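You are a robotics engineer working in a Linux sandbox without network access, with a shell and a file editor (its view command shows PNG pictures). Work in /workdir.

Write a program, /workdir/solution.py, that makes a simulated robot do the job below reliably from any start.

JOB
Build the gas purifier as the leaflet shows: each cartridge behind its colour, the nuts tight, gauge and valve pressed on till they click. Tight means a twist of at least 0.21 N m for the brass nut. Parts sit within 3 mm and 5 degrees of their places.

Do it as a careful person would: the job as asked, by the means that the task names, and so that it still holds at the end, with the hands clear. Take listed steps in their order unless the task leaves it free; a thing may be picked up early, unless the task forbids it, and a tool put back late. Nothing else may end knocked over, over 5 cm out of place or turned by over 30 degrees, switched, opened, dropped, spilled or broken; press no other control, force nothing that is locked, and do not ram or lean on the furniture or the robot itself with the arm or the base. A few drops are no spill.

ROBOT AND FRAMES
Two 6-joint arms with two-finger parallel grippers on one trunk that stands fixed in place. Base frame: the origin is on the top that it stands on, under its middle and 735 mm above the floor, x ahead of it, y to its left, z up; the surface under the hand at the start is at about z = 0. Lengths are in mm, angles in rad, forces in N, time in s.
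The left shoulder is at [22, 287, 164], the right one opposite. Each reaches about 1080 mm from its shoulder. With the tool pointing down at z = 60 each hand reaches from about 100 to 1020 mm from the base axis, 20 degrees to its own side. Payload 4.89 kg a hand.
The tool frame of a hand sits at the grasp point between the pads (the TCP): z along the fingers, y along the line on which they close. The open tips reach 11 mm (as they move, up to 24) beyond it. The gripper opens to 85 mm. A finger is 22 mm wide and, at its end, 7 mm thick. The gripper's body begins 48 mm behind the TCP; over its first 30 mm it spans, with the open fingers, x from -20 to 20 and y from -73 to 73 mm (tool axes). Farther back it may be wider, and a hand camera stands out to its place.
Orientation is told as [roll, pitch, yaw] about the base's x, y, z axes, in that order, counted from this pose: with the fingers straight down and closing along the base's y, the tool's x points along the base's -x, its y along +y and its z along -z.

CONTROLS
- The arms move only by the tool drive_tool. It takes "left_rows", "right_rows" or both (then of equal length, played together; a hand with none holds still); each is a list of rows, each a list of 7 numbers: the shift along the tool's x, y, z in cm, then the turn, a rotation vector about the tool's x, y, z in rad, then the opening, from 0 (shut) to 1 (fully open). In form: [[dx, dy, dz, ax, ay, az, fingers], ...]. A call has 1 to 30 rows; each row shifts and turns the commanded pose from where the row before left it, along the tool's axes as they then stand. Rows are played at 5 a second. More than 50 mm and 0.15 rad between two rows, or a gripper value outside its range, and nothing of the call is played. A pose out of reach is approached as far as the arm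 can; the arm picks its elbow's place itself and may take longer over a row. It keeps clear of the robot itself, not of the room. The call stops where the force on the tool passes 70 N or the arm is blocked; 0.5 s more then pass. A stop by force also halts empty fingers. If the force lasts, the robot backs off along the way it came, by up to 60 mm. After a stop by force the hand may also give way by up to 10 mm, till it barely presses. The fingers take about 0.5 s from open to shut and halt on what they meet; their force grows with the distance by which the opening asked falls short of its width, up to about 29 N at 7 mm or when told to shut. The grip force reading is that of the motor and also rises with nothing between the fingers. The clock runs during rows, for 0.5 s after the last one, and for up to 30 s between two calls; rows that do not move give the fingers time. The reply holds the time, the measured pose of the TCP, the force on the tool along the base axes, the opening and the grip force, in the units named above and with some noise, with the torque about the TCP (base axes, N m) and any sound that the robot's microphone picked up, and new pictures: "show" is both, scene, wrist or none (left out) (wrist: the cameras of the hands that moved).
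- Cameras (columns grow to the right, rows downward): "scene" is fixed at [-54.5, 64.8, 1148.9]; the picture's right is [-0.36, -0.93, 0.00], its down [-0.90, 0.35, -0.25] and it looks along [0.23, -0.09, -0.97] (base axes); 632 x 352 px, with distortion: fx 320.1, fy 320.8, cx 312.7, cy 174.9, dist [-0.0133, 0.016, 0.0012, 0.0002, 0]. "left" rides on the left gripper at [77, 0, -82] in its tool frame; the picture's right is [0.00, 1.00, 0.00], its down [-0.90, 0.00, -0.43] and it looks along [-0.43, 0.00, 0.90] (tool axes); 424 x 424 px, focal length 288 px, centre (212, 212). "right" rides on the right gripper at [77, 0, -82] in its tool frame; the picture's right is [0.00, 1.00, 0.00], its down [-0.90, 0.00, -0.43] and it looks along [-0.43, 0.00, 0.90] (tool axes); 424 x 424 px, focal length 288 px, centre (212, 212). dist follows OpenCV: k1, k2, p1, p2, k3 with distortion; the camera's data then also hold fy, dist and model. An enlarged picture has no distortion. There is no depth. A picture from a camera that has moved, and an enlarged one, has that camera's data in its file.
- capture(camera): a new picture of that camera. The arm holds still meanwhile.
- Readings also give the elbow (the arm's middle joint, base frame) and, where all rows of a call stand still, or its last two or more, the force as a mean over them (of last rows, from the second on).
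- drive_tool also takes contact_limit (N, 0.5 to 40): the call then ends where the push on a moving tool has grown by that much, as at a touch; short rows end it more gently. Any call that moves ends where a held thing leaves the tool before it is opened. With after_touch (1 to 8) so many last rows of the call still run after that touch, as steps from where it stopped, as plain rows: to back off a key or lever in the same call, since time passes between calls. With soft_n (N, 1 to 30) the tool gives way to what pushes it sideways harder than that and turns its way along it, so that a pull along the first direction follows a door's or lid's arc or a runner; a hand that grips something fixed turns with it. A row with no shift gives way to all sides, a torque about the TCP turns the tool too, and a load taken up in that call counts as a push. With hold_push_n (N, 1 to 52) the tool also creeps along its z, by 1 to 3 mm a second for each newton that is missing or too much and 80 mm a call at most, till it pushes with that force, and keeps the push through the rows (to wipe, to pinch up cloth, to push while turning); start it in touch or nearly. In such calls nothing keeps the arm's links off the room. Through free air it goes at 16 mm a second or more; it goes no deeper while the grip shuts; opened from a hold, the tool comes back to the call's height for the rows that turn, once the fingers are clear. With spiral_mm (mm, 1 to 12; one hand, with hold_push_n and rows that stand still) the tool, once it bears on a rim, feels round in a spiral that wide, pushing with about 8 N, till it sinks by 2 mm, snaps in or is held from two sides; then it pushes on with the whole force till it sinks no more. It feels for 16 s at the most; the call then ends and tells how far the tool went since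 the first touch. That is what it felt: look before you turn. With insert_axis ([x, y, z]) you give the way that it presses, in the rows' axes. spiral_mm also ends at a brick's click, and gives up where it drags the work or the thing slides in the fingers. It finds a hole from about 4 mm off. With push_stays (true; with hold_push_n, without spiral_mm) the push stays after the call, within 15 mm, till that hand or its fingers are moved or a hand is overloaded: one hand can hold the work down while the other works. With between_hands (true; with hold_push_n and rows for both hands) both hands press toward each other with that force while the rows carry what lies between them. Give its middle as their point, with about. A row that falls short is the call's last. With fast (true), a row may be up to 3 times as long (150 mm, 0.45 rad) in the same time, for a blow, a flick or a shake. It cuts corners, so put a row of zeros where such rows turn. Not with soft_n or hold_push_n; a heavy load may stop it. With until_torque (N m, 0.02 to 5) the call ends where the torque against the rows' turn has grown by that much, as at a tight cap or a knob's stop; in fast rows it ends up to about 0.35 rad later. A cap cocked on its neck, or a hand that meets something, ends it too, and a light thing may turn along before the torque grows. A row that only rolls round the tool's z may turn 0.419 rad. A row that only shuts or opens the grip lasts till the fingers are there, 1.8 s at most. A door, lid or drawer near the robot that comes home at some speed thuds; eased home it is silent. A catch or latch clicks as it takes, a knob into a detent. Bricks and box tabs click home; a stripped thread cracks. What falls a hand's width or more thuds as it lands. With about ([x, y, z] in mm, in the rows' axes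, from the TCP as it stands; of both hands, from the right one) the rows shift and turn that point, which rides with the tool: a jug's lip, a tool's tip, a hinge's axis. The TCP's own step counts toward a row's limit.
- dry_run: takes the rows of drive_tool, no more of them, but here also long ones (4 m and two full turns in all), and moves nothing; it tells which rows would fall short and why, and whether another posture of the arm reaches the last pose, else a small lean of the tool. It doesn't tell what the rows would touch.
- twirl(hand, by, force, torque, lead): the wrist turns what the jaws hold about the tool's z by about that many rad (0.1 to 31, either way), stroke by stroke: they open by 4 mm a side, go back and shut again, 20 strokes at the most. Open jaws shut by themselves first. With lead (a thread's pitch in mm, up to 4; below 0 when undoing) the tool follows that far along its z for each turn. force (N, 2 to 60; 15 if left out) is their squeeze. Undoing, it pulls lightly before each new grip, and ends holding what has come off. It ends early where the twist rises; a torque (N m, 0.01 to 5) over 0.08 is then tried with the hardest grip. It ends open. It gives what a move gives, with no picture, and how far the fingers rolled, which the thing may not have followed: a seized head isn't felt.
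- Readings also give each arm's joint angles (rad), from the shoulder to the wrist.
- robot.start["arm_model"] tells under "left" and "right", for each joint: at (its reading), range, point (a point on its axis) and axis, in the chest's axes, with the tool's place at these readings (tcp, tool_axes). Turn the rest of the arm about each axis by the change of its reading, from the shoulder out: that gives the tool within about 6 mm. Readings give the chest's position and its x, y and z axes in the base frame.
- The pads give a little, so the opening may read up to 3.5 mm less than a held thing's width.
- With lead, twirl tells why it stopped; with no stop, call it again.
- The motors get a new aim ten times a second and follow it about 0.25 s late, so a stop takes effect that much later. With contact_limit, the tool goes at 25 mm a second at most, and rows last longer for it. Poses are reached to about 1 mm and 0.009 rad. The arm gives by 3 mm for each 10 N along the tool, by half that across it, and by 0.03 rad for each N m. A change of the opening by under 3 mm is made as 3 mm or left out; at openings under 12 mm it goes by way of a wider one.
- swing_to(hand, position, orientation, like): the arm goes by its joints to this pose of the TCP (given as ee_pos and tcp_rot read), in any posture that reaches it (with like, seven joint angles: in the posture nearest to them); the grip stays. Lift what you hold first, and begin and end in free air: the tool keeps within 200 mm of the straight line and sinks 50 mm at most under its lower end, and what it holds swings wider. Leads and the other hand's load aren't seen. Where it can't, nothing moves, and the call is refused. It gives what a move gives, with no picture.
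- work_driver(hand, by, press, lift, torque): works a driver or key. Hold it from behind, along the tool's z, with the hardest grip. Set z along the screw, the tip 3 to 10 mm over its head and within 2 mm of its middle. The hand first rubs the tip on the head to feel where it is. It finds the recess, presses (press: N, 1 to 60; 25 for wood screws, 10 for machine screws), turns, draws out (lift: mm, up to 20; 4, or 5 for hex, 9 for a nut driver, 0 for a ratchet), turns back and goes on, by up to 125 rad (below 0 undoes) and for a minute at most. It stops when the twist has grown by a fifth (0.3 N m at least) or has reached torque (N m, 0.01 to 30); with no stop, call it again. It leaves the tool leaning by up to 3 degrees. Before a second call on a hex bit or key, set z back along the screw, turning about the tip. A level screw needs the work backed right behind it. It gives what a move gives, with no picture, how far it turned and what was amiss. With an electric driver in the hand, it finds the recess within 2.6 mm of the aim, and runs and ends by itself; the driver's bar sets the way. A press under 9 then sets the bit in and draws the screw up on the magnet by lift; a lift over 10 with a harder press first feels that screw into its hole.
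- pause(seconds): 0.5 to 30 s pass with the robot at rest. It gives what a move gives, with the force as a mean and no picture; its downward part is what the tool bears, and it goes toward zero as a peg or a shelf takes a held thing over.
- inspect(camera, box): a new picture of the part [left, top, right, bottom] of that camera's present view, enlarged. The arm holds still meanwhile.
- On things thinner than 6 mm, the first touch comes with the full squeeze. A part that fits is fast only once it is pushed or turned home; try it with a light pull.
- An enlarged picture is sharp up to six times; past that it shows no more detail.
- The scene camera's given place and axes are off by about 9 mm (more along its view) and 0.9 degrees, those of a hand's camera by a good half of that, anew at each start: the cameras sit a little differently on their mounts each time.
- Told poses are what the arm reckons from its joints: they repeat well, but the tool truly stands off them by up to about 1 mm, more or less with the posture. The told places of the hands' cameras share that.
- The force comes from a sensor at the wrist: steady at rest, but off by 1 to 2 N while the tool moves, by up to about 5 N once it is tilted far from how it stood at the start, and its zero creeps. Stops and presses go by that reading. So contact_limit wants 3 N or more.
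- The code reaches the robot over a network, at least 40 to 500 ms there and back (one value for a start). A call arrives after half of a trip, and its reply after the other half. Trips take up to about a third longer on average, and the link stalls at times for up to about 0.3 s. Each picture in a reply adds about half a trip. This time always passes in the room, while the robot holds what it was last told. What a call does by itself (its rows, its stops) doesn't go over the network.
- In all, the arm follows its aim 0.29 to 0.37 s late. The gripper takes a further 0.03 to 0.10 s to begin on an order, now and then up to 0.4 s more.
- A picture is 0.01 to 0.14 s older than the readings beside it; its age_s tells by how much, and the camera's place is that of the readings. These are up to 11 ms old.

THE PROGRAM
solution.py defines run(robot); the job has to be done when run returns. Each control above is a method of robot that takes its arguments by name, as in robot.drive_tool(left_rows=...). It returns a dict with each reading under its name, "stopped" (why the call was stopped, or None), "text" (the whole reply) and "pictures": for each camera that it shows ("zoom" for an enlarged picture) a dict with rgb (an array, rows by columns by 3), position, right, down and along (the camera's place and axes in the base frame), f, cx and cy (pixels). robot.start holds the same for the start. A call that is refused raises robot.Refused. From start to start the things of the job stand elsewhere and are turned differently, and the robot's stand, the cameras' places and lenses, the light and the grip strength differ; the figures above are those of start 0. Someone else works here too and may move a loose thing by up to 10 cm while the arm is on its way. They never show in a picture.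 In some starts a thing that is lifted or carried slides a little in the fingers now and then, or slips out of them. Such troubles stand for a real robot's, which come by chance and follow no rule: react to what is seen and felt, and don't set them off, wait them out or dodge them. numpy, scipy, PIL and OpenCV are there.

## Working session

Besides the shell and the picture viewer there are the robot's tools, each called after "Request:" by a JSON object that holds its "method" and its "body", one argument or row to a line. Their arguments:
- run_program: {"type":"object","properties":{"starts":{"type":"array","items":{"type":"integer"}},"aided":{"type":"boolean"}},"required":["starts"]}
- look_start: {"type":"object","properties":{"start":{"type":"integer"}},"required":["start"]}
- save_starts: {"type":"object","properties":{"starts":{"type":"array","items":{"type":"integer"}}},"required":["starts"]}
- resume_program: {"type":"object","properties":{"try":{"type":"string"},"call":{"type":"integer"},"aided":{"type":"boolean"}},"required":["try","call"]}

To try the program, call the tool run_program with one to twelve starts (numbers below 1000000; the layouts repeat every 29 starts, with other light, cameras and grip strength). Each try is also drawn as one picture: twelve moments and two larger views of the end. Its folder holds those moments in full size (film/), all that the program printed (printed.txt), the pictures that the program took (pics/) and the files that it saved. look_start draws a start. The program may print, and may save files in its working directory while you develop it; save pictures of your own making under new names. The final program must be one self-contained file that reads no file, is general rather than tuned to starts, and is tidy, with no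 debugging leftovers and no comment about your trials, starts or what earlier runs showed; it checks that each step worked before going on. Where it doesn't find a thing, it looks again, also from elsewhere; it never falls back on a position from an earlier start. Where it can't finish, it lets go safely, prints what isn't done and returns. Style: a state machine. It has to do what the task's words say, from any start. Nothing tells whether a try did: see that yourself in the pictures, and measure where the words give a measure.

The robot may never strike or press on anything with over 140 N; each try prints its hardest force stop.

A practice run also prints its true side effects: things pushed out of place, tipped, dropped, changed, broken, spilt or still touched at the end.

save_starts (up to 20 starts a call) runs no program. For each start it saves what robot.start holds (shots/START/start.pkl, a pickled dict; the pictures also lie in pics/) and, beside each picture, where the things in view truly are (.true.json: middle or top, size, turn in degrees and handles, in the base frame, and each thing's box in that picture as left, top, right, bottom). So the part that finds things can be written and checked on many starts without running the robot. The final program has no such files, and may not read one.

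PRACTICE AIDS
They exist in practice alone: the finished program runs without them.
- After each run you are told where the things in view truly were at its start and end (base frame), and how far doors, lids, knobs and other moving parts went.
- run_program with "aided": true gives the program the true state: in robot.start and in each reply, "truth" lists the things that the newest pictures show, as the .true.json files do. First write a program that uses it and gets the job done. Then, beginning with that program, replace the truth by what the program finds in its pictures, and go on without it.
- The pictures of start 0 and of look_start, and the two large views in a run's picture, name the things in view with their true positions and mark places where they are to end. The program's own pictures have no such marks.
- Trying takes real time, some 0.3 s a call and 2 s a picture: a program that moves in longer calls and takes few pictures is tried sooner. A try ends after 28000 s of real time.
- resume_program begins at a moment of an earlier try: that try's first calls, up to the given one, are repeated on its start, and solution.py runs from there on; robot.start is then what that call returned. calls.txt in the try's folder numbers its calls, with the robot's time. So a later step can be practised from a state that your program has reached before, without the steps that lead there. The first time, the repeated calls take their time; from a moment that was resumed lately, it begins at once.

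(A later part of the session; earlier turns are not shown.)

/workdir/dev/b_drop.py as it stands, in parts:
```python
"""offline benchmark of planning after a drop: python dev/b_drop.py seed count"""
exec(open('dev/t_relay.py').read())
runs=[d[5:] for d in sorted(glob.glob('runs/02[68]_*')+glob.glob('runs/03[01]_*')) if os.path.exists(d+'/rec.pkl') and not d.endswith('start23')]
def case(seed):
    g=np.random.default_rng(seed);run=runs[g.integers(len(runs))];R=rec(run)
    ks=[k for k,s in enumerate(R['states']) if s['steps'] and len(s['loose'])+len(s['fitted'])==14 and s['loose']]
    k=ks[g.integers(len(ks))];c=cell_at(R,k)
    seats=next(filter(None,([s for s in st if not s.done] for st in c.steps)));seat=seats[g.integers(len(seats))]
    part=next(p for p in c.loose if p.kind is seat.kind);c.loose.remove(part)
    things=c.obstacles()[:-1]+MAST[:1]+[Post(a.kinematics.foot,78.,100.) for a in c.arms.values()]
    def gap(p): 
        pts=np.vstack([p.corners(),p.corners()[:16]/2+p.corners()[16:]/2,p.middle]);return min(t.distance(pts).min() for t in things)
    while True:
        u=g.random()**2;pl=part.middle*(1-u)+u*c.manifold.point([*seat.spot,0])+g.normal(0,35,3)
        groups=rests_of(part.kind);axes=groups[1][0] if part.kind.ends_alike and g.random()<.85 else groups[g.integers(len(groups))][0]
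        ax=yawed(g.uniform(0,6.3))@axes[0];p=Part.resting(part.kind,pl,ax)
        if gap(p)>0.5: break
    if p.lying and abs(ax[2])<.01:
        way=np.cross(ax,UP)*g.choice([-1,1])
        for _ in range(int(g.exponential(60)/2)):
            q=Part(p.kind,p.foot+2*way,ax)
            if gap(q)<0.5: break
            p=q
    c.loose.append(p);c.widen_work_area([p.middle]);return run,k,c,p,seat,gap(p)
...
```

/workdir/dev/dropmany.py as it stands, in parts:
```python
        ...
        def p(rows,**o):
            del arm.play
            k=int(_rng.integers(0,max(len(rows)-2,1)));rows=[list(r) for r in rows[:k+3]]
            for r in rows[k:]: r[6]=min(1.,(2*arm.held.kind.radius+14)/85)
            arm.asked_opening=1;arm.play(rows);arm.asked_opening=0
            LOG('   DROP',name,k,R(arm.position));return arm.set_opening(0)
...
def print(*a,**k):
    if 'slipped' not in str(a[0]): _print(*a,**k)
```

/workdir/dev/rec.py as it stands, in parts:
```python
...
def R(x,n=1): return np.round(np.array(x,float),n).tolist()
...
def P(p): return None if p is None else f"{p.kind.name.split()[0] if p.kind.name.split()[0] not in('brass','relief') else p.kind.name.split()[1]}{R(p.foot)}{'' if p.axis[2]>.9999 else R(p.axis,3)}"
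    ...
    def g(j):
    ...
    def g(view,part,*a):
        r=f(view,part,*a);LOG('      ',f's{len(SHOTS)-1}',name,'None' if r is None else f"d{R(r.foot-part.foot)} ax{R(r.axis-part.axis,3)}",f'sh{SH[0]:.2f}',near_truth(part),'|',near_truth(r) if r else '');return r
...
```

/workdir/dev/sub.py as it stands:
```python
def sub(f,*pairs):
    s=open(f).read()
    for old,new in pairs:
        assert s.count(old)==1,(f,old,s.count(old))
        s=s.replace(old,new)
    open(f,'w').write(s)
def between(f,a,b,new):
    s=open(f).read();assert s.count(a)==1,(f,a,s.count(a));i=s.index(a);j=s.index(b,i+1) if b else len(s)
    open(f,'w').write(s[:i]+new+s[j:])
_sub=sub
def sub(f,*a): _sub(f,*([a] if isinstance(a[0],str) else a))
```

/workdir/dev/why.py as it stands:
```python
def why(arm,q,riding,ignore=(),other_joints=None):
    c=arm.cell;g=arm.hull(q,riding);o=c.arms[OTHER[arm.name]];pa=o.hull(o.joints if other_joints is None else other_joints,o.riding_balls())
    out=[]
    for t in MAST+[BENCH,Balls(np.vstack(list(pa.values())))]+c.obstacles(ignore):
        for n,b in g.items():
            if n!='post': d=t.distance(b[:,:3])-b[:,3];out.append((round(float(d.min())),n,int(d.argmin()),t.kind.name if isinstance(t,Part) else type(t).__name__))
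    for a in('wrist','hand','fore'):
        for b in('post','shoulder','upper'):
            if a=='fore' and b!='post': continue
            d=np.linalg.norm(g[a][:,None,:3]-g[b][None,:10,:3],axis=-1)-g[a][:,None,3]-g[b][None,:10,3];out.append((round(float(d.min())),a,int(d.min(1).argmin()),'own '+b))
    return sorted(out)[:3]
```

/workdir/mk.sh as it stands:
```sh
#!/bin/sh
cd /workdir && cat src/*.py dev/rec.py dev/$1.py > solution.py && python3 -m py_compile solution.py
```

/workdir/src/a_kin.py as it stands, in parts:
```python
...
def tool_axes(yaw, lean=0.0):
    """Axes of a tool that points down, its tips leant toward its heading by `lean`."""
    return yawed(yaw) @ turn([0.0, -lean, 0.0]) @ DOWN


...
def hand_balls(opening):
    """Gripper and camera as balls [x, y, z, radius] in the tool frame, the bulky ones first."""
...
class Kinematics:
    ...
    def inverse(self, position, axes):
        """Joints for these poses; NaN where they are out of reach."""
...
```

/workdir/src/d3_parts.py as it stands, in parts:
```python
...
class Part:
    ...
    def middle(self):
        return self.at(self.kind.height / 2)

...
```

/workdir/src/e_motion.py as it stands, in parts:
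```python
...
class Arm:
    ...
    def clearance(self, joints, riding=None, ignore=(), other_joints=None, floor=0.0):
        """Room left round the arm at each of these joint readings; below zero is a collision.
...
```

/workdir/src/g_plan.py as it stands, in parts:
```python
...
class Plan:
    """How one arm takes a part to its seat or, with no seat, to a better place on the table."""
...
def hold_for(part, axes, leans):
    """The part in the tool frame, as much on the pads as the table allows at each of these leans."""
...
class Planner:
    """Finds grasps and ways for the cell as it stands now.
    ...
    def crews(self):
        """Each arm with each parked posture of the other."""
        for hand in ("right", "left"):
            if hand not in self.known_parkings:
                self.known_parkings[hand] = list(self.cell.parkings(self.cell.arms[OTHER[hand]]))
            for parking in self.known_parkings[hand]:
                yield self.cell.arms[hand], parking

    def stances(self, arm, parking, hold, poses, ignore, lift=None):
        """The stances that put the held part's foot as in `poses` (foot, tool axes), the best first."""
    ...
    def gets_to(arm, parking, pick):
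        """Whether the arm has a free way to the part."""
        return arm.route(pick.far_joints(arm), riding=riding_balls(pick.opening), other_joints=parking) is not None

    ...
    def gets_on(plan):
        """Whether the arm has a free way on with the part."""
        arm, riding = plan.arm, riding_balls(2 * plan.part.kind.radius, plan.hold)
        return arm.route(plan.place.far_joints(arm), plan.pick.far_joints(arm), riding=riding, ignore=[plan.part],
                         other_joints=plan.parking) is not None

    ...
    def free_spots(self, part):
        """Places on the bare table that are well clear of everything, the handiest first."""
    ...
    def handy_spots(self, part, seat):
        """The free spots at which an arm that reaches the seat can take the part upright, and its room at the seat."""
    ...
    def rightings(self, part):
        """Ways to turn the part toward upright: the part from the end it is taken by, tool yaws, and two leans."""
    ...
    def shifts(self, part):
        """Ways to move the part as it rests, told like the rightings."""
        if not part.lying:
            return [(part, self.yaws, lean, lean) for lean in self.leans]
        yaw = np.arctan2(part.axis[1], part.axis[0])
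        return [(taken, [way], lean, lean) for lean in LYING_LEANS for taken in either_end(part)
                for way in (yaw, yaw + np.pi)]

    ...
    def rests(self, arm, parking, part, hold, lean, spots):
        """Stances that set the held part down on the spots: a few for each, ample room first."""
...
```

```bash
cd /workdir && python3 - <<'EOF'
import sys;sys.path.insert(0,'dev')
from sub import *
sub('dev/b_drop.py',"""    g=np.random.default_rng(seed);run=runs[g.integers(len(runs))];R=rec(run)
    ks=[k for k,s in enumerate(R['states']) if s['steps'] and len(s['loose'])+len(s['fitted'])==14 and s['loose']]
""","""    g=np.random.default_rng(seed);ks=[]
    while not ks:
        run=runs[g.integers(len(runs))];R=rec(run)
        ks=[k for k,s in enumerate(R['states']) if s['steps'] and len(s['loose'])+len(s['fitted'])==14 and s['loose']]
""")
EOF
cat /tmp/bd0.txt /tmp/bd1.txt | grep OK | cut -c1-190 | awk 'length>120' | head -20; export OMP_NUM_THREADS=1 OPENBLAS_NUM_THREADS=1; (python3 dev/b_drop.py 100 100 > /tmp/bd0.txt 2>&1 &); (python3 dev/b_drop.py 1100 100 > /tmp/bd1.txt 2>&1 &); sleep 560; cat /tmp/bd0.txt /tmp/bd1.txt | grep -c OK;  cat /tmp/bd0.txt /tmp/bd1.txt | grep -v OK | cut -c1-200
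```

```text
1 OK  028_start24 10 lid [326.0, -323.0] [-1.0, -0.2, 0.0] gap16 ['r r11 [380.0, -300.0] z0.0 4s', 'r r15 [380.0, -300.0] z1.0 1s', 'fit r32 0s']
5 OK  030_start26 15 nut [99.0, -96.0] [0.1, 1.0, 0.0] gap72 ['r r26 [120.0, -100.0] z0.0 2s', 'r r17 [140.0, -160.0] z1.0 3s', 'fit r25 0s']
6 OK  028_start22 12 nut [255.0, -289.0] [0.0, 0.0, -1.0] gap11 ['r r11 [380.0, -320.0] z-1.0 2s', 'r r16 [380.0, -320.0] z0.0 1s', 'r r33 [380.0, -320.0] z0.0 2s', 'r r16 [380.0, -320.0] z1
7 OK  031_start4 16 nut [193.0, -320.0] [0.0, 0.0, -1.0] gap34 ['r r9 [360.0, -440.0] z0.0 6s', 'r r11 [360.0, -440.0] z1.0 1s', 'fit r30 0s']
9 OK  028_start22 19 valve [362.0, -354.0] [0.0, 0.0, -1.0] gap77 ['r r17 [360.0, -380.0] z0.1 1s', 'r r40 [360.0, -380.0] z0.1 2s', 'r r27 [360.0, -380.0] z1.0 1s', 'fit r20 0s']
11 OK  026_start22 3 cartridge [196.0, 5.0] [-0.9, -0.3, 0.0] gap1 ['r r15 [120.0, -60.0] z0.0 2s', 'r r15 [120.0, -60.0] z1.0 2s', 'fit r25 0s']
12 OK  030_start18 9 lid [188.0, -251.0] [0.0, 0.0, -1.0] gap22 ['r r21 [140.0, 100.0] z0.0 2s', 'r r40 [140.0, 100.0] z0.0 4s', 'r r13 [140.0, 100.0] z1.0 2s', 'fit r26 0s']
13 OK  031_start3 13 nut [150.0, -232.0] [0.0, 0.0, -1.0] gap96 ['r r26 [140.0, -160.0] z0.0 1s', 'r r39 [140.0, -160.0] z0.0 1s', 'r r14 [140.0, -160.0] z1.0 1s', 'fit r30 0s']
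14 OK  026_start22 14 nut [212.0, -289.0] [0.1, -1.0, 0.0] gap35 ['r r18 [80.0, -160.0] z0.0 3s', 'r r18 [80.0, -160.0] z1.0 1s', 'fit r23 0s']
15 OK  031_start4 19 nut [176.0, -267.0] [0.0, 0.0, -1.0] gap32 ['r r15 [100.0, -120.0] z-1.0 3s', 'r r12 [100.0, -120.0] z0.0 1s', 'r r12 [140.0, -160.0] z1.0 1s', 'fit r25 0s']
17 OK  031_start0 19 valve [276.0, -476.0] [-0.9, 0.4, 0.1] gap123 ['r r40 [340.0, -520.0] z0.1 2s', 'r r25 [340.0, -520.0] z1.0 1s', 'fit r20 0s']
18 OK  031_start27 15 lid [215.0, -226.0] [-0.3, -1.0, 0.0] gap21 ['r r17 [120.0, -100.0] z0.0 2s', 'r r13 [80.0, -140.0] z1.0 1s', 'fit r26 0s']
19 OK  030_start17 7 lid [194.0, -202.0] [0.0, 0.0, -1.0] gap17 ['r r12 [380.0, -360.0] z0.0 1s', 'r r11 [420.0, -160.0] z1.0 1s', 'fit r26 0s']
20 OK  031_start27 11 cartridge [453.0, 142.0] [0.8, 0.6, 0.0] gap1 ['r r20 [380.0, 240.0] z0.0 5s', 'l r12 [380.0, 240.0] z1.0 1s', 'fit r26 0s']
1002 OK  030_start17 7 lid [236.0, -233.0] [0.4, 0.9, 0.0] gap1 ['CLEAR r r20 [380.0, -360.0] z1.0 5s', 'r r32 [420.0, -160.0] z0.0 2s', 'r r14 [420.0, -160.0] z1.0 1s', 'fit r26 0s']
155
125 BAD 028_start24 17 valve [323.0, -515.0] [0.2, -1.0, 0.1] gap133 ['NONE 4s']
141 BAD 028_start14 14 nut [166.0, -380.0] [-0.6, 0.4, 0.7] gap19 ['NONE 7s']
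159 BAD 031_start27 28 nut [342.0, -231.0] [1.0, 0.0, 0.0] gap1 ['NONE 11s']
166 BAD 031_start4 19 nut [221.0, -261.0] [-1.0, 0.2, 0.0] gap2 ['NONE 14s']
180 BAD 026_start7 11 nut [242.0, -228.0] [-0.2, 0.7, 0.7] gap12 ['NONE 11s']
194 BAD 031_start4 23 nut [152.0, -434.0] [0.9, -0.4, 0.0] gap4 ['NONE 6s']
199 BAD 028_start22 15 nut [160.0, -382.0] [-0.0, 0.7, 0.7] gap13 ['NONE 10s']
1106 BAD 028_start11 23 sleeve [94.0, 38.0] [0.9, -0.4, 0.0] gap2 ['NONE 69s']
1122 BAD 031_start1 18 nut [234.0, -117.0] [-0.9, -0.5, 0.0] gap6 ['NONE 6s']
1144 BAD 028_start24 15 nut [216.0, -415.0] [0.7, -0.8, 0.0] gap33 ['NONE 6s']
1153 BAD 026_start0 4 sleeve [88.0, 48.0] [1.0, -0.3, 0.0] gap1 ['NONE 53s']
1157 BAD 028_start11 21 sleeve [191.0, 124.0] [0.3, 1.0, 0.0] gap2 ['NONE 54s']
1167 BAD 028_start22 15 nut [236.0, -261.0] [0.9, -0.4, 0.0] gap1 ['NONE 10s']
```

```bash
cd /workdir && cat > /tmp/t.py <<'EOF'
exec(open('dev/b_drop.py').read());exec(open('dev/why.py').read())
for seed in map(int,sys.argv[1:]):
    run,k,c,part,seat,gp=case(seed);P=Planner(c,[],True);spots,room=P.handy_spots(part,seat)
    print(seed,part.kind.name,part.middle.round(),part.axis.round(2),'handy',len(spots),round(room),'free',len(P.free_spots(part)),[(a.name,round(p[0],2)) for a,p in P.crews()].__len__())
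    for taken,yaws,lean,last in P.rightings(part)+P.shifts(part):
        hold=hold_for(taken,tool_axes(yaws[0],lean),[lean,last])
        if not hold: continue
        best=None;npick=nrest=non=0
        for arm,pk in P.crews():
            poses=[(taken.foot,tool_axes(y,lean)) for y in yaws]
            for foot,ax in poses:
                q=arm.kinematics.inverse(foot-ax@hold.foot,ax);rid=hand_balls(2*part.kind.radius+11)
                if not np.isnan(q).any():
                    o=(round(arm.clearance(q,rid,[part],pk,None)[0]),arm.name,why(arm,q,rid,[part],pk)[:1]);best=max(best or o,o)
            picks=[p for p in P.stances(arm,pk,hold,poses,[part])[:3] if P.gets_to(arm,pk,p)]
            if picks:
                npick+=1;rests=list(islice(P.rests(arm,pk,part,hold,last,spots),24));nrest+=len(rests);non+=sum(P.gets_on(Plan(arm,pk,part,hold,picks[0],r)) for r in rests[:3])
        if best and best[0]>-25: print('  ',round(lean,2),round(last,2),'picks',npick,'rests',nrest,'on',non,best)
EOF
python3 /tmp/t.py 125 1144 180 1122 141 2>&1 | cut -c1-150
```

```text
125 relief valve [ 323. -515.   14.] [ 0.24 -0.97  0.1 ] handy 25 7 free 30 13
1144 brass nut [ 216. -415.   14.] [ 0.66 -0.75  0.  ] handy 23 29 free 26 13
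180 brass nut [ 242. -228.   13.] [-0.22  0.7   0.68] handy 20 35 free 21 15
   -0.27 0.55 picks 0 rests 0 on 0 (-4, 'right', [(-4, 'hand', 16, 'Box')])
   0.55 -0.27 picks 0 rests 0 on 0 (-11, 'right', [(-11, 'hand', 11, 'sleeve')])
   -0.42 0.4 picks 0 rests 0 on 0 (-9, 'right', [(-9, 'hand', 7, 'sleeve')])
   0.4 -0.42 picks 0 rests 0 on 0 (-9, 'right', [(-9, 'hand', 11, 'sleeve')])
   -0.12 0.7 picks 0 rests 0 on 0 (-2, 'right', [(-2, 'hand', 16, 'Box')])
   0.7 -0.12 picks 0 rests 0 on 0 (-9, 'right', [(-9, 'hand', 11, 'sleeve')])
   0.0 0.0 picks 0 rests 0 on 0 (-1, 'right', [(-1, 'hand', 16, 'Box')])
   0.0 0.0 picks 0 rests 0 on 0 (-1, 'right', [(-1, 'hand', 37, 'Box')])
   -0.4 -0.4 picks 0 rests 0 on 0 (-6, 'right', [(-6, 'hand', 7, 'sleeve')])
   0.4 0.4 picks 0 rests 0 on 0 (-6, 'right', [(-6, 'hand', 11, 'sleeve')])
   -0.8 -0.8 picks 0 rests 0 on 0 (-7, 'right', [(-7, 'hand', 7, 'sleeve')])
1122 brass nut [ 234. -117.   14.] [-0.86 -0.52  0.  ] handy 27 40 free 35 15
   0.0 0.0 picks 0 rests 0 on 0 (-4, 'right', [(-4, 'hand', 30, 'Box')])
   -0.4 -0.4 picks 0 rests 0 on 0 (-21, 'right', [(-21, 'hand', 1, 'lid')])
141 brass nut [ 166. -380.   13.] [-0.6   0.41  0.68] handy 12 29 free 15 15
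```

```bash
cd /workdir && pkill -f b_drop.py; cat /tmp/bd0.txt /tmp/bd1.txt | grep -c OK;  cat /tmp/bd0.txt /tmp/bd1.txt | grep -vc OK; ./mk.sh full
```

```text
155
13
```

Request:
{"method": "run_program", "body": {
  "starts": [200,201,202,203,204,205,206,207,208,209],
  "aided": true
}}

```text
start 200: the program ran to its end; ended at 1308 s after 554 calls; force stops 0; side effects: none; picture: runs/034_start200/film.png
truly, at the start (base frame, mm): drying cartridge middle [171.0, 172.0, 42.0], turned 155.0 degrees; column sleeve middle [418.0, 221.0, 50.0], turned -92.0 degrees; column lid middle [455.0, -475.0, 11.0], turned 53.0 degrees; oxygen cartridge middle [241.0, 449.0, 42.0], turned -108.0 degrees; column sleeve middle [181.0, 71.0, 50.0], turned 118.0 degrees; column lid middle [410.0, -352.0, 11.0], turned 90.0 degrees; carbon cartridge middle [291.0, 192.0, 42.0], turned 166.0 degrees; column sleeve middle [413.0, 398.0, 50.0], turned -61.0 degrees; column lid middle [154.0, -186.0, 11.0], turned -102.0 degrees; brass nut middle [290.0, -206.0, 9.0], turned 17.0 degrees; brass nut middle [228.0, -281.0, 9.0], turned 92.0 degrees; brass nut middle [155.0, -337.0, 9.0], turned -123.0 degrees; pressure gauge middle [303.0, -264.0, 18.0], turned -82.0 degrees; relief valve middle [333.0, -371.0, 14.0], turned -101.0 degrees; purifier leaflet middle [577.0, -131.0, 133.0], turned -90.0 degrees
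truly, at the end (base frame, mm): drying cartridge middle [304.0, 59.0, 80.0], turned 140.0 degrees; column sleeve middle [303.0, 60.0, 80.0], turned -93.0 degrees; column lid middle [304.0, 61.0, 133.0], turned 144.0 degrees; oxygen cartridge middle [304.0, -20.0, 80.0], turned -18.0 degrees; column sleeve middle [304.0, -101.0, 80.0], turned 103.0 degrees; column lid middle [305.0, -100.0, 133.0], turned 149.0 degrees; carbon cartridge middle [305.0, -99.0, 80.0], turned 136.0 degrees; column sleeve middle [304.0, -20.0, 80.0], turned 44.0 degrees; column lid middle [304.0, -19.0, 133.0], turned -86.0 degrees; brass nut middle [304.0, 60.0, 152.0], turned -45.0 degrees; brass nut middle [304.0, -100.0, 152.0], turned 61.0 degrees; brass nut middle [304.0, -20.0, 152.0], turned -46.0 degrees; pressure gauge middle [240.0, 20.0, 53.0], turned -82.0 degrees; relief valve middle [240.0, -60.0, 55.0], turned 151.0 degrees
The purifier is built.

start 201: the program ran to its end; ended at 1317 s after 538 calls; force stops 0; side effects: none; picture: runs/034_start201/film.png
truly, at the start (base frame, mm): drying cartridge middle [230.0, 233.0, 42.0], turned -109.0 degrees; column sleeve middle [211.0, 402.0, 50.0], turned -21.0 degrees; column lid middle [401.0, -122.0, 11.0], turned -18.0 degrees; oxygen cartridge middle [347.0, 282.0, 42.0], turned -108.0 degrees; column sleeve middle [415.0, -5.0, 50.0], turned 168.0 degrees; column lid middle [226.0, -260.0, 11.0], turned -161.0 degrees; carbon cartridge middle [124.0, 69.0, 42.0], turned -56.0 degrees; column sleeve middle [364.0, 100.0, 50.0], turned -153.0 degrees; column lid middle [311.0, -489.0, 11.0], turned -108.0 degrees; brass nut middle [113.0, -219.0, 9.0], turned 18.0 degrees; brass nut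 middle [294.0, -275.0, 9.0], turned -75.0 degrees; brass nut middle [183.0, -359.0, 9.0], turned 55.0 degrees; pressure gauge middle [432.0, -311.0, 18.0], turned -74.0 degrees; relief valve middle [413.0, -389.0, 14.0], turned 176.0 degrees; pellet case middle [620.0, -470.0, 9.0], turned -8.0 degrees; purifier leaflet middle [583.0, 9.0, 133.0], turned -91.0 degrees
truly, at the end (base frame, mm): drying cartridge middle [304.0, 10.0, 80.0], turned -139.0 degrees; column sleeve middle [305.0, -150.0, 80.0], turned 99.0 degrees; column lid middle [304.0, 10.0, 133.0], turned -138.0 degrees; oxygen cartridge middle [304.0, -70.0, 80.0], turned -137.0 degrees; column sleeve middle [303.0, -71.0, 80.0], turned -162.0 degrees; column lid middle [304.0, -150.0, 133.0], turned -131.0 degrees; carbon cartridge middle [305.0, -150.0, 80.0], turned -100.0 degrees; column sleeve middle [304.0, 11.0, 80.0], turned -139.0 degrees; column lid middle [304.0, -70.0, 133.0], turned -3.0 degrees; brass nut middle [304.0, -70.0, 152.0], turned -41.0 degrees; brass nut middle [304.0, 10.0, 152.0], turned -124.0 degrees; brass nut middle [304.0, -150.0, 152.0], turned -30.0 degrees; pressure gauge middle [240.0, -30.0, 53.0], turned -74.0 degrees; relief valve middle [240.0, -110.0, 55.0], turned -76.0 degrees
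truly, parts that move: brown sample box right lid wing turns from 90 (shut) to 0 (open) degrees: 0 at the start, 0 to 0 on the way, 0 at the end
The purifier is built.

start 202: the program ran to its end; ended at 1282 s after 527 calls; force stops 0; side effects: none; picture: runs/034_start202/film.png
truly, at the start (base frame, mm): drying cartridge middle [327.0, 151.0, 42.0], turned 120.0 degrees; column sleeve middle [165.0, -178.0, 50.0], turned -88.0 degrees; column lid middle [191.0, -377.0, 11.0], turned 178.0 degrees; oxygen cartridge middle [290.0, 274.0, 42.0], turned -92.0 degrees; column lid middle [108.0, -301.0, 11.0], turned -155.0 degrees; carbon cartridge middle [129.0, -43.0, 42.0], turned 41.0 degrees; column sleeve middle [152.0, 273.0, 50.0], turned 118.0 degrees; column lid middle [362.0, -553.0, 11.0], turned -60.0 degrees; brass nut middle [234.0, -317.0, 9.0], turned -101.0 degrees; brass nut middle [377.0, -296.0, 9.0], turned 42.0 degrees; brass nut middle [236.0, -485.0, 9.0], turned -115.0 degrees; pressure gauge middle [323.0, -359.0, 18.0], turned -63.0 degrees; relief valve middle [398.0, -435.0, 20.0], turned -90.0 degrees; purifier leaflet middle [578.0, -166.0, 133.0], turned -95.0 degrees
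truly, at the end (base frame, mm): drying cartridge middle [304.0, -39.0, 80.0], turned 120.0 degrees; column sleeve middle [304.0, -40.0, 80.0], turned -86.0 degrees; column lid middle [304.0, -120.0, 133.0], turned -153.0 degrees; oxygen cartridge middle [305.0, -120.0, 80.0], turned -76.0 degrees; column sleeve middle [304.0, -199.0, 80.0], turned -36.0 degrees; column lid middle [304.0, -39.0, 133.0], turned 10.0 degrees; carbon cartridge middle [304.0, -200.0, 80.0], turned 8.0 degrees; column sleeve middle [303.0, -120.0, 80.0], turned 43.0 degrees; column lid middle [304.0, -200.0, 133.0], turned 46.0 degrees; brass nut middle [304.0, -200.0, 152.0], turned -148.0 degrees; brass nut middle [304.0, -40.0, 152.0], turned 29.0 degrees; brass nut middle [304.0, -120.0, 152.0], turned -124.0 degrees; pressure gauge middle [240.0, -80.0, 53.0], turned -48.0 degrees; relief valve middle [240.0, -160.0, 55.0], turned -60.0 degrees
truly, parts that move: brown sample box lid flap turns from 90 (shut) to 0 (open) degrees: 0 at the start, 0 to 0 on the way, 0 at the end
The purifier is built.

start 203: the program ran to its end; ended at 1594 s after 594 calls; force stops 0; side effects: none; picture: runs/034_start203/film.png
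truly, at the start (base frame, mm): drying cartridge middle [266.0, 184.0, 42.0], turned -132.0 degrees; column sleeve middle [516.0, 293.0, 50.0], turned 25.0 degrees; column lid middle [433.0, -536.0, 11.0], turned 67.0 degrees; oxygen cartridge middle [121.0, 237.0, 42.0], turned -73.0 degrees; column sleeve middle [77.0, 89.0, 50.0], turned -27.0 degrees; carbon cartridge middle [182.0, 70.0, 42.0], turned -54.0 degrees; column sleeve middle [340.0, 82.0, 50.0], turned -40.0 degrees; column lid middle [49.0, -283.0, 11.0], turned -49.0 degrees; brass nut middle [144.0, -283.0, 9.0], turned -87.0 degrees; brass nut middle [237.0, -331.0, 9.0], turned 163.0 degrees; pressure gauge middle [410.0, -311.0, 18.0], turned 53.0 degrees; purifier leaflet middle [593.0, -102.0, 133.0], turned -90.0 degrees
truly, at the end (base frame, mm): drying cartridge middle [304.0, -40.0, 80.0], turned -147.0 degrees; column sleeve middle [303.0, -120.0, 80.0], turned 40.0 degrees; column lid middle [303.0, -40.0, 133.0], turned 112.0 degrees; oxygen cartridge middle [304.0, -120.0, 80.0], turned -163.0 degrees; column sleeve middle [304.0, -201.0, 80.0], turned -57.0 degrees; column lid middle [304.0, -121.0, 133.0], turned -133.0 degrees; carbon cartridge middle [304.0, -199.0, 80.0], turned -100.0 degrees; column sleeve middle [304.0, -40.0, 80.0], turned -40.0 degrees; column lid middle [304.0, -200.0, 133.0], turned 144.0 degrees; brass nut middle [304.0, -120.0, 152.0], turned 145.0 degrees; brass nut middle [304.0, -200.0, 152.0], turned 134.0 degrees; brass nut middle [304.0, -40.0, 152.0], turned -110.0 degrees; pressure gauge middle [240.0, -80.0, 53.0], turned 52.0 degrees; relief valve middle [240.0, -160.0, 55.0], turned -35.0 degrees
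truly, parts that move: brown sample box lid flap turns from 90 (shut) to 0 (open) degrees: 0 at the start, 0 to 0 on the way, 0 at the end; brown sample box lid turns from 90 (shut) to 0 (open) degrees: 0 at the start, 0 to 0 on the way, 0 at the end; brown sample box right lid wing turns from 90 (shut) to 0 (open) degrees: 0 at the start, 0 to 0 on the way, 0 at the end
The purifier is built.

start 204: the program ran to its end; ended at 554 s after 206 calls; force stops 0; side effects: none; picture: runs/034_start204/film.png
truly, at the start (base frame, mm): drying cartridge middle [198.0, 338.0, 42.0], turned -99.0 degrees; column sleeve middle [405.0, -104.0, 50.0], turned -95.0 degrees; column lid middle [127.0, -64.0, 11.0], turned 28.0 degrees; oxygen cartridge middle [333.0, 501.0, 42.0], turned 77.0 degrees; column sleeve middle [525.0, 332.0, 50.0], turned -111.0 degrees; column lid middle [264.0, -376.0, 11.0], turned 81.0 degrees; carbon cartridge middle [353.0, 241.0, 42.0], turned -98.0 degrees; column sleeve middle [170.0, 199.0, 50.0], turned 58.0 degrees; column lid middle [142.0, -157.0, 11.0], turned 178.0 degrees; brass nut middle [270.0, -184.0, 9.0], turned 167.0 degrees; brass nut middle [301.0, -277.0, 9.0], turned -60.0 degrees; brass nut middle [156.0, -294.0, 9.0], turned -80.0 degrees; pressure gauge middle [334.0, -194.0, 18.0], turned -154.0 degrees; relief valve middle [461.0, -259.0, 14.0], turned 92.0 degrees; purifier leaflet middle [580.0, 5.0, 133.0], turned -88.0 degrees; strontium ball middle [580.0, 725.0, 27.0], turned 180.0 degrees
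truly, at the end (base frame, mm): drying cartridge middle [304.0, 109.0, 80.0], turned -69.0 degrees; column sleeve middle [405.0, -104.0, 50.0], turned -95.0 degrees; column lid middle [127.0, -64.0, 11.0], turned 28.0 degrees; oxygen cartridge middle [304.0, 29.0, 80.0], turned 107.0 degrees; column sleeve middle [525.0, 332.0, 50.0], turned -111.0 degrees; column lid middle [264.0, -376.0, 11.0], turned 81.0 degrees; column sleeve middle [170.0, 199.0, 50.0], turned 58.0 degrees; column lid middle [142.0, -157.0, 11.0], turned 178.0 degrees; brass nut middle [270.0, -184.0, 9.0], turned 167.0 degrees; brass nut middle [301.0, -277.0, 9.0], turned -60.0 degrees; brass nut middle [156.0, -294.0, 9.0], turned -80.0 degrees; pressure gauge middle [334.0, -194.0, 18.0], turned -154.0 degrees; relief valve middle [461.0, -259.0, 14.0], turned 92.0 degrees
grasp: the carbon cartridge slipped out of the fingers
Not done: carbon cartridge, sleeve, sleeve, sleeve, lid, lid, lid, brass nut, brass nut, brass nut, relief valve, gauge.

start 205: the program ran to its end; ended at 1486 s after 531 calls; force stops 0; side effects: none; picture: runs/034_start205/film.png
truly, at the start (base frame, mm): drying cartridge middle [320.0, 140.0, 42.0], turned -15.0 degrees; column sleeve middle [416.0, 22.0, 50.0], turned -170.0 degrees; column lid middle [118.0, -39.0, 11.0], turned -177.0 degrees; oxygen cartridge middle [271.0, 270.0, 42.0], turned 89.0 degrees; column sleeve middle [163.0, 173.0, 50.0], turned 98.0 degrees; column lid middle [408.0, -58.0, 11.0], turned -157.0 degrees; carbon cartridge middle [174.0, 76.0, 42.0], turned -90.0 degrees; column sleeve middle [392.0, 252.0, 50.0], turned -53.0 degrees; column lid middle [342.0, -505.0, 11.0], turned 63.0 degrees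; brass nut middle [348.0, -236.0, 9.0], turned -102.0 degrees; brass nut middle [266.0, -328.0, 9.0], turned 50.0 degrees; brass nut middle [312.0, -418.0, 9.0], turned -100.0 degrees; pressure gauge middle [411.0, -290.0, 18.0], turned -92.0 degrees; relief valve middle [378.0, -399.0, 20.0], turned -75.0 degrees; purifier leaflet middle [566.0, -138.0, 133.0], turned -91.0 degrees; pellet case middle [620.0, -470.0, 9.0], turned -8.0 degrees
truly, at the end (base frame, mm): drying cartridge middle [303.0, 10.0, 80.0], turned -31.0 degrees; column sleeve middle [303.0, -150.0, 80.0], turned -156.0 degrees; column lid middle [304.0, -150.0, 133.0], turned -147.0 degrees; oxygen cartridge middle [303.0, -70.0, 80.0], turned 59.0 degrees; column sleeve middle [305.0, -70.0, 80.0], turned 98.0 degrees; column lid middle [305.0, 10.0, 133.0], turned 98.0 degrees; carbon cartridge middle [304.0, -150.0, 80.0], turned -135.0 degrees; column sleeve middle [304.0, 11.0, 80.0], turned -69.0 degrees; column lid middle [304.0, -70.0, 133.0], turned 168.0 degrees; brass nut middle [304.0, 10.0, 152.0], turned 138.0 degrees; brass nut middle [304.0, -70.0, 152.0], turned 71.0 degrees; brass nut middle [304.0, -150.0, 152.0], turned -88.0 degrees; pressure gauge middle [240.0, -30.0, 53.0], turned -92.0 degrees; relief valve middle [240.0, -110.0, 55.0], turned -45.0 degrees
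The purifier is built.

start 206: the program ran to its end; ended at 1364 s after 486 calls; force stops 0; side effects: none; picture: runs/034_start206/film.png
truly, at the start (base frame, mm): drying cartridge middle [350.0, 291.0, 42.0], turned -44.0 degrees; column sleeve middle [146.0, -48.0, 50.0], turned 124.0 degrees; column lid middle [397.0, -125.0, 11.0], turned 170.0 degrees; oxygen cartridge middle [293.0, 318.0, 42.0], turned -102.0 degrees; column sleeve middle [369.0, 179.0, 50.0], turned 75.0 degrees; column lid middle [118.0, -129.0, 11.0], turned -88.0 degrees; carbon cartridge middle [157.0, 122.0, 42.0], turned 64.0 degrees; column sleeve middle [347.0, 383.0, 50.0], turned -7.0 degrees; brass nut middle [223.0, -219.0, 9.0], turned -105.0 degrees; brass nut middle [339.0, -193.0, 9.0], turned -86.0 degrees; brass nut middle [325.0, -340.0, 9.0], turned -72.0 degrees; pressure gauge middle [317.0, -256.0, 18.0], turned -68.0 degrees; relief valve middle [399.0, -266.0, 20.0], turned -111.0 degrees; purifier leaflet middle [568.0, -131.0, 133.0], turned -83.0 degrees; strontium ball middle [580.0, 675.0, 27.0], turned 180.0 degrees; strontium ball middle [652.0, 675.0, 27.0], turned 180.0 degrees
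truly, at the end (base frame, mm): drying cartridge middle [304.0, 59.0, 80.0], turned -59.0 degrees; column sleeve middle [304.0, -101.0, 80.0], turned 170.0 degrees; column lid middle [304.0, -20.0, 133.0], turned 65.0 degrees; oxygen cartridge middle [303.0, -20.0, 80.0], turned -57.0 degrees; column sleeve middle [304.0, -20.0, 80.0], turned 91.0 degrees; column lid middle [304.0, 61.0, 133.0], turned -88.0 degrees; carbon cartridge middle [304.0, -100.0, 80.0], turned 34.0 degrees; column sleeve middle [304.0, 61.0, 80.0], turned -22.0 degrees; column lid middle [304.0, -100.0, 133.0], turned 90.0 degrees; brass nut middle [304.0, 60.0, 152.0], turned -123.0 degrees; brass nut middle [304.0, -100.0, 152.0], turned 151.0 degrees; brass nut middle [304.0, -20.0, 152.0], turned -42.0 degrees; pressure gauge middle [240.0, 20.0, 53.0], turned -67.0 degrees; relief valve middle [240.0, -60.0, 55.0], turned -110.0 degrees
truly, parts that move: brown sample box lid flap turns from 90 (shut) to 0 (open) degrees: 0 at the start, 0 to 0 on the way, 0 at the end
The purifier is built.

start 207: the program ran to its end; ended at 1418 s after 561 calls; force stops 0; side effects: none; picture: runs/034_start207/film.png
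truly, at the start (base frame, mm): drying cartridge middle [307.0, 149.0, 42.0], turned -67.0 degrees; column sleeve middle [117.0, 79.0, 50.0], turned -109.0 degrees; column lid middle [398.0, -153.0, 11.0], turned -141.0 degrees; oxygen cartridge middle [167.0, 179.0, 42.0], turned 77.0 degrees; column sleeve middle [409.0, 72.0, 50.0], turned 20.0 degrees; column lid middle [346.0, -389.0, 11.0], turned -162.0 degrees; carbon cartridge middle [216.0, 122.0, 42.0], turned -128.0 degrees; column sleeve middle [501.0, 99.0, 50.0], turned -157.0 degrees; column lid middle [425.0, -452.0, 11.0], turned 4.0 degrees; brass nut middle [197.0, -293.0, 9.0], turned -120.0 degrees; brass nut middle [195.0, -467.0, 9.0], turned -138.0 degrees; pressure gauge middle [399.0, -300.0, 18.0], turned -106.0 degrees; relief valve middle [256.0, -325.0, 20.0], turned -96.0 degrees; purifier leaflet middle [565.0, -181.0, 133.0], turned -93.0 degrees
truly, at the end (base frame, mm): drying cartridge middle [304.0, -41.0, 80.0], turned -82.0 degrees; column sleeve middle [304.0, -121.0, 80.0], turned -124.0 degrees; column lid middle [304.0, -40.0, 133.0], turned 100.0 degrees; oxygen cartridge middle [304.0, -121.0, 80.0], turned 61.0 degrees; column sleeve middle [303.0, -40.0, 80.0], turned 20.0 degrees; column lid middle [304.0, -120.0, 133.0], turned -87.0 degrees; carbon cartridge middle [304.0, -199.0, 80.0], turned -158.0 degrees; column sleeve middle [304.0, -199.0, 80.0], turned -172.0 degrees; column lid middle [304.0, -200.0, 133.0], turned 64.0 degrees; brass nut middle [304.0, -200.0, 152.0], turned 97.0 degrees; brass nut middle [304.0, -120.0, 152.0], turned 135.0 degrees; brass nut middle [304.0, -40.0, 152.0], turned -121.0 degrees; pressure gauge middle [240.0, -80.0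, 53.0], turned -106.0 degrees; relief valve middle [240.0, -160.0, 55.0], turned -96.0 degrees
truly, parts that move: brown sample box lid flap turns from 90 (shut) to 0 (open) degrees: 0 at the start, 0 to 0 on the way, 0 at the end
The purifier is built.

start 208: the program ran to its end; ended at 1327 s after 535 calls; force stops 0; side effects: none; picture: runs/034_start208/film.png
truly, at the start (base frame, mm): drying cartridge middle [187.0, 90.0, 42.0], turned 63.0 degrees; column sleeve middle [439.0, 57.0, 50.0], turned -168.0 degrees; column lid middle [322.0, -414.0, 11.0], turned 16.0 degrees; oxygen cartridge middle [282.0, 256.0, 42.0], turned 107.0 degrees; column sleeve middle [401.0, 180.0, 50.0], turned -8.0 degrees; column lid middle [427.0, -40.0, 11.0], turned 121.0 degrees; carbon cartridge middle [286.0, 137.0, 42.0], turned -70.0 degrees; column lid middle [192.0, -342.0, 11.0], turned 12.0 degrees; brass nut middle [339.0, -300.0, 9.0], turned -84.0 degrees; brass nut middle [192.0, -257.0, 9.0], turned -63.0 degrees; pressure gauge middle [447.0, -254.0, 18.0], turned 165.0 degrees; relief valve middle [507.0, -271.0, 20.0], turned -64.0 degrees; purifier leaflet middle [605.0, -22.0, 133.0], turned -91.0 degrees; pellet case middle [620.0, -470.0, 9.0], turned -8.0 degrees; brown sample box lid flap middle [704.0, -520.0, 2.0], turned to 0.0 degrees (shut 90.0, open 0.0); brown sample box right lid wing middle [792.0, -425.0, 2.0], turned to 0.0 degrees (shut 90.0, open 0.0)
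truly, at the end (base frame, mm): drying cartridge middle [304.0, 10.0, 80.0], turned 49.0 degrees; column sleeve middle [304.0, -151.0, 80.0], turned -153.0 degrees; column lid middle [304.0, -150.0, 133.0], turned 91.0 degrees; oxygen cartridge middle [304.0, -70.0, 80.0], turned 121.0 degrees; column sleeve middle [303.0, 10.0, 80.0], turned -8.0 degrees; column lid middle [304.0, 10.0, 133.0], turned 105.0 degrees; carbon cartridge middle [304.0, -150.0, 80.0], turned -101.0 degrees; column sleeve middle [304.0, -70.0, 80.0], turned -43.0 degrees; column lid middle [304.0, -71.0, 133.0], turned 42.0 degrees; brass nut middle [304.0, 10.0, 152.0], turned -83.0 degrees; brass nut middle [304.0, -150.0, 152.0], turned -113.0 degrees; brass nut middle [304.0, -70.0, 152.0], turned 95.0 degrees; pressure gauge middle [240.0, -30.0, 53.0], turned 169.0 degrees; relief valve middle [240.0, -110.0, 55.0], turned -109.0 degrees
truly, parts that move: brown sample box lid flap turns from 90 (shut) to 0 (open) degrees: 0 at the start, 0 to 0 on the way, 0 at the end; brown sample box right lid wing turns from 90 (shut) to 0 (open) degrees: 0 at the start, 0 to 0 on the way, 0 at the end
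The purifier is built.

start 209: the program ran to its end; ended at 1315 s after 509 calls; force stops 0; side effects: none; picture: runs/034_start209/film.png
truly, at the start (base frame, mm): drying cartridge middle [151.0, 267.0, 42.0], turned -96.0 degrees; column sleeve middle [371.0, 319.0, 50.0], turned -22.0 degrees; column lid middle [63.0, -252.0, 11.0], turned -112.0 degrees; oxygen cartridge middle [241.0, 327.0, 42.0], turned 130.0 degrees; column sleeve middle [237.0, 516.0, 50.0], turned 111.0 degrees; column lid middle [416.0, -29.0, 11.0], turned 155.0 degrees; carbon cartridge middle [175.0, 139.0, 42.0], turned -72.0 degrees; column sleeve middle [413.0, 172.0, 50.0], turned -126.0 degrees; column lid middle [233.0, -446.0, 11.0], turned 9.0 degrees; brass nut middle [335.0, -158.0, 9.0], turned 129.0 degrees; brass nut middle [129.0, -134.0, 9.0], turned -93.0 degrees; brass nut middle [170.0, -216.0, 9.0], turned -62.0 degrees; pressure gauge middle [395.0, -192.0, 18.0], turned -87.0 degrees; relief valve middle [468.0, -226.0, 20.0], turned -109.0 degrees; purifier leaflet middle [591.0, 42.0, 133.0], turned -90.0 degrees
truly, at the end (base frame, mm): drying cartridge middle [305.0, 109.0, 80.0], turned -170.0 degrees; column sleeve middle [305.0, 110.0, 80.0], turned -37.0 degrees; column lid middle [304.0, -50.0, 133.0], turned -114.0 degrees; oxygen cartridge middle [304.0, 30.0, 80.0], turned 100.0 degrees; column sleeve middle [304.0, -49.0, 80.0], turned 96.0 degrees; column lid middle [304.0, 29.0, 133.0], turned 155.0 degrees; carbon cartridge middle [304.0, -50.0, 80.0], turned -118.0 degrees; column sleeve middle [304.0, 29.0, 80.0], turned -111.0 degrees; column lid middle [305.0, 110.0, 133.0], turned 69.0 degrees; brass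 nut middle [304.0, 30.0, 152.0], turned 41.0 degrees; brass nut middle [304.0, 110.0, 152.0], turned -138.0 degrees; brass nut middle [304.0, -50.0, 152.0], turned -95.0 degrees; pressure gauge middle [240.0, 70.0, 53.0], turned -102.0 degrees; relief valve middle [240.0, -10.0, 55.0], turned -109.0 degrees
The purifier is built.
```

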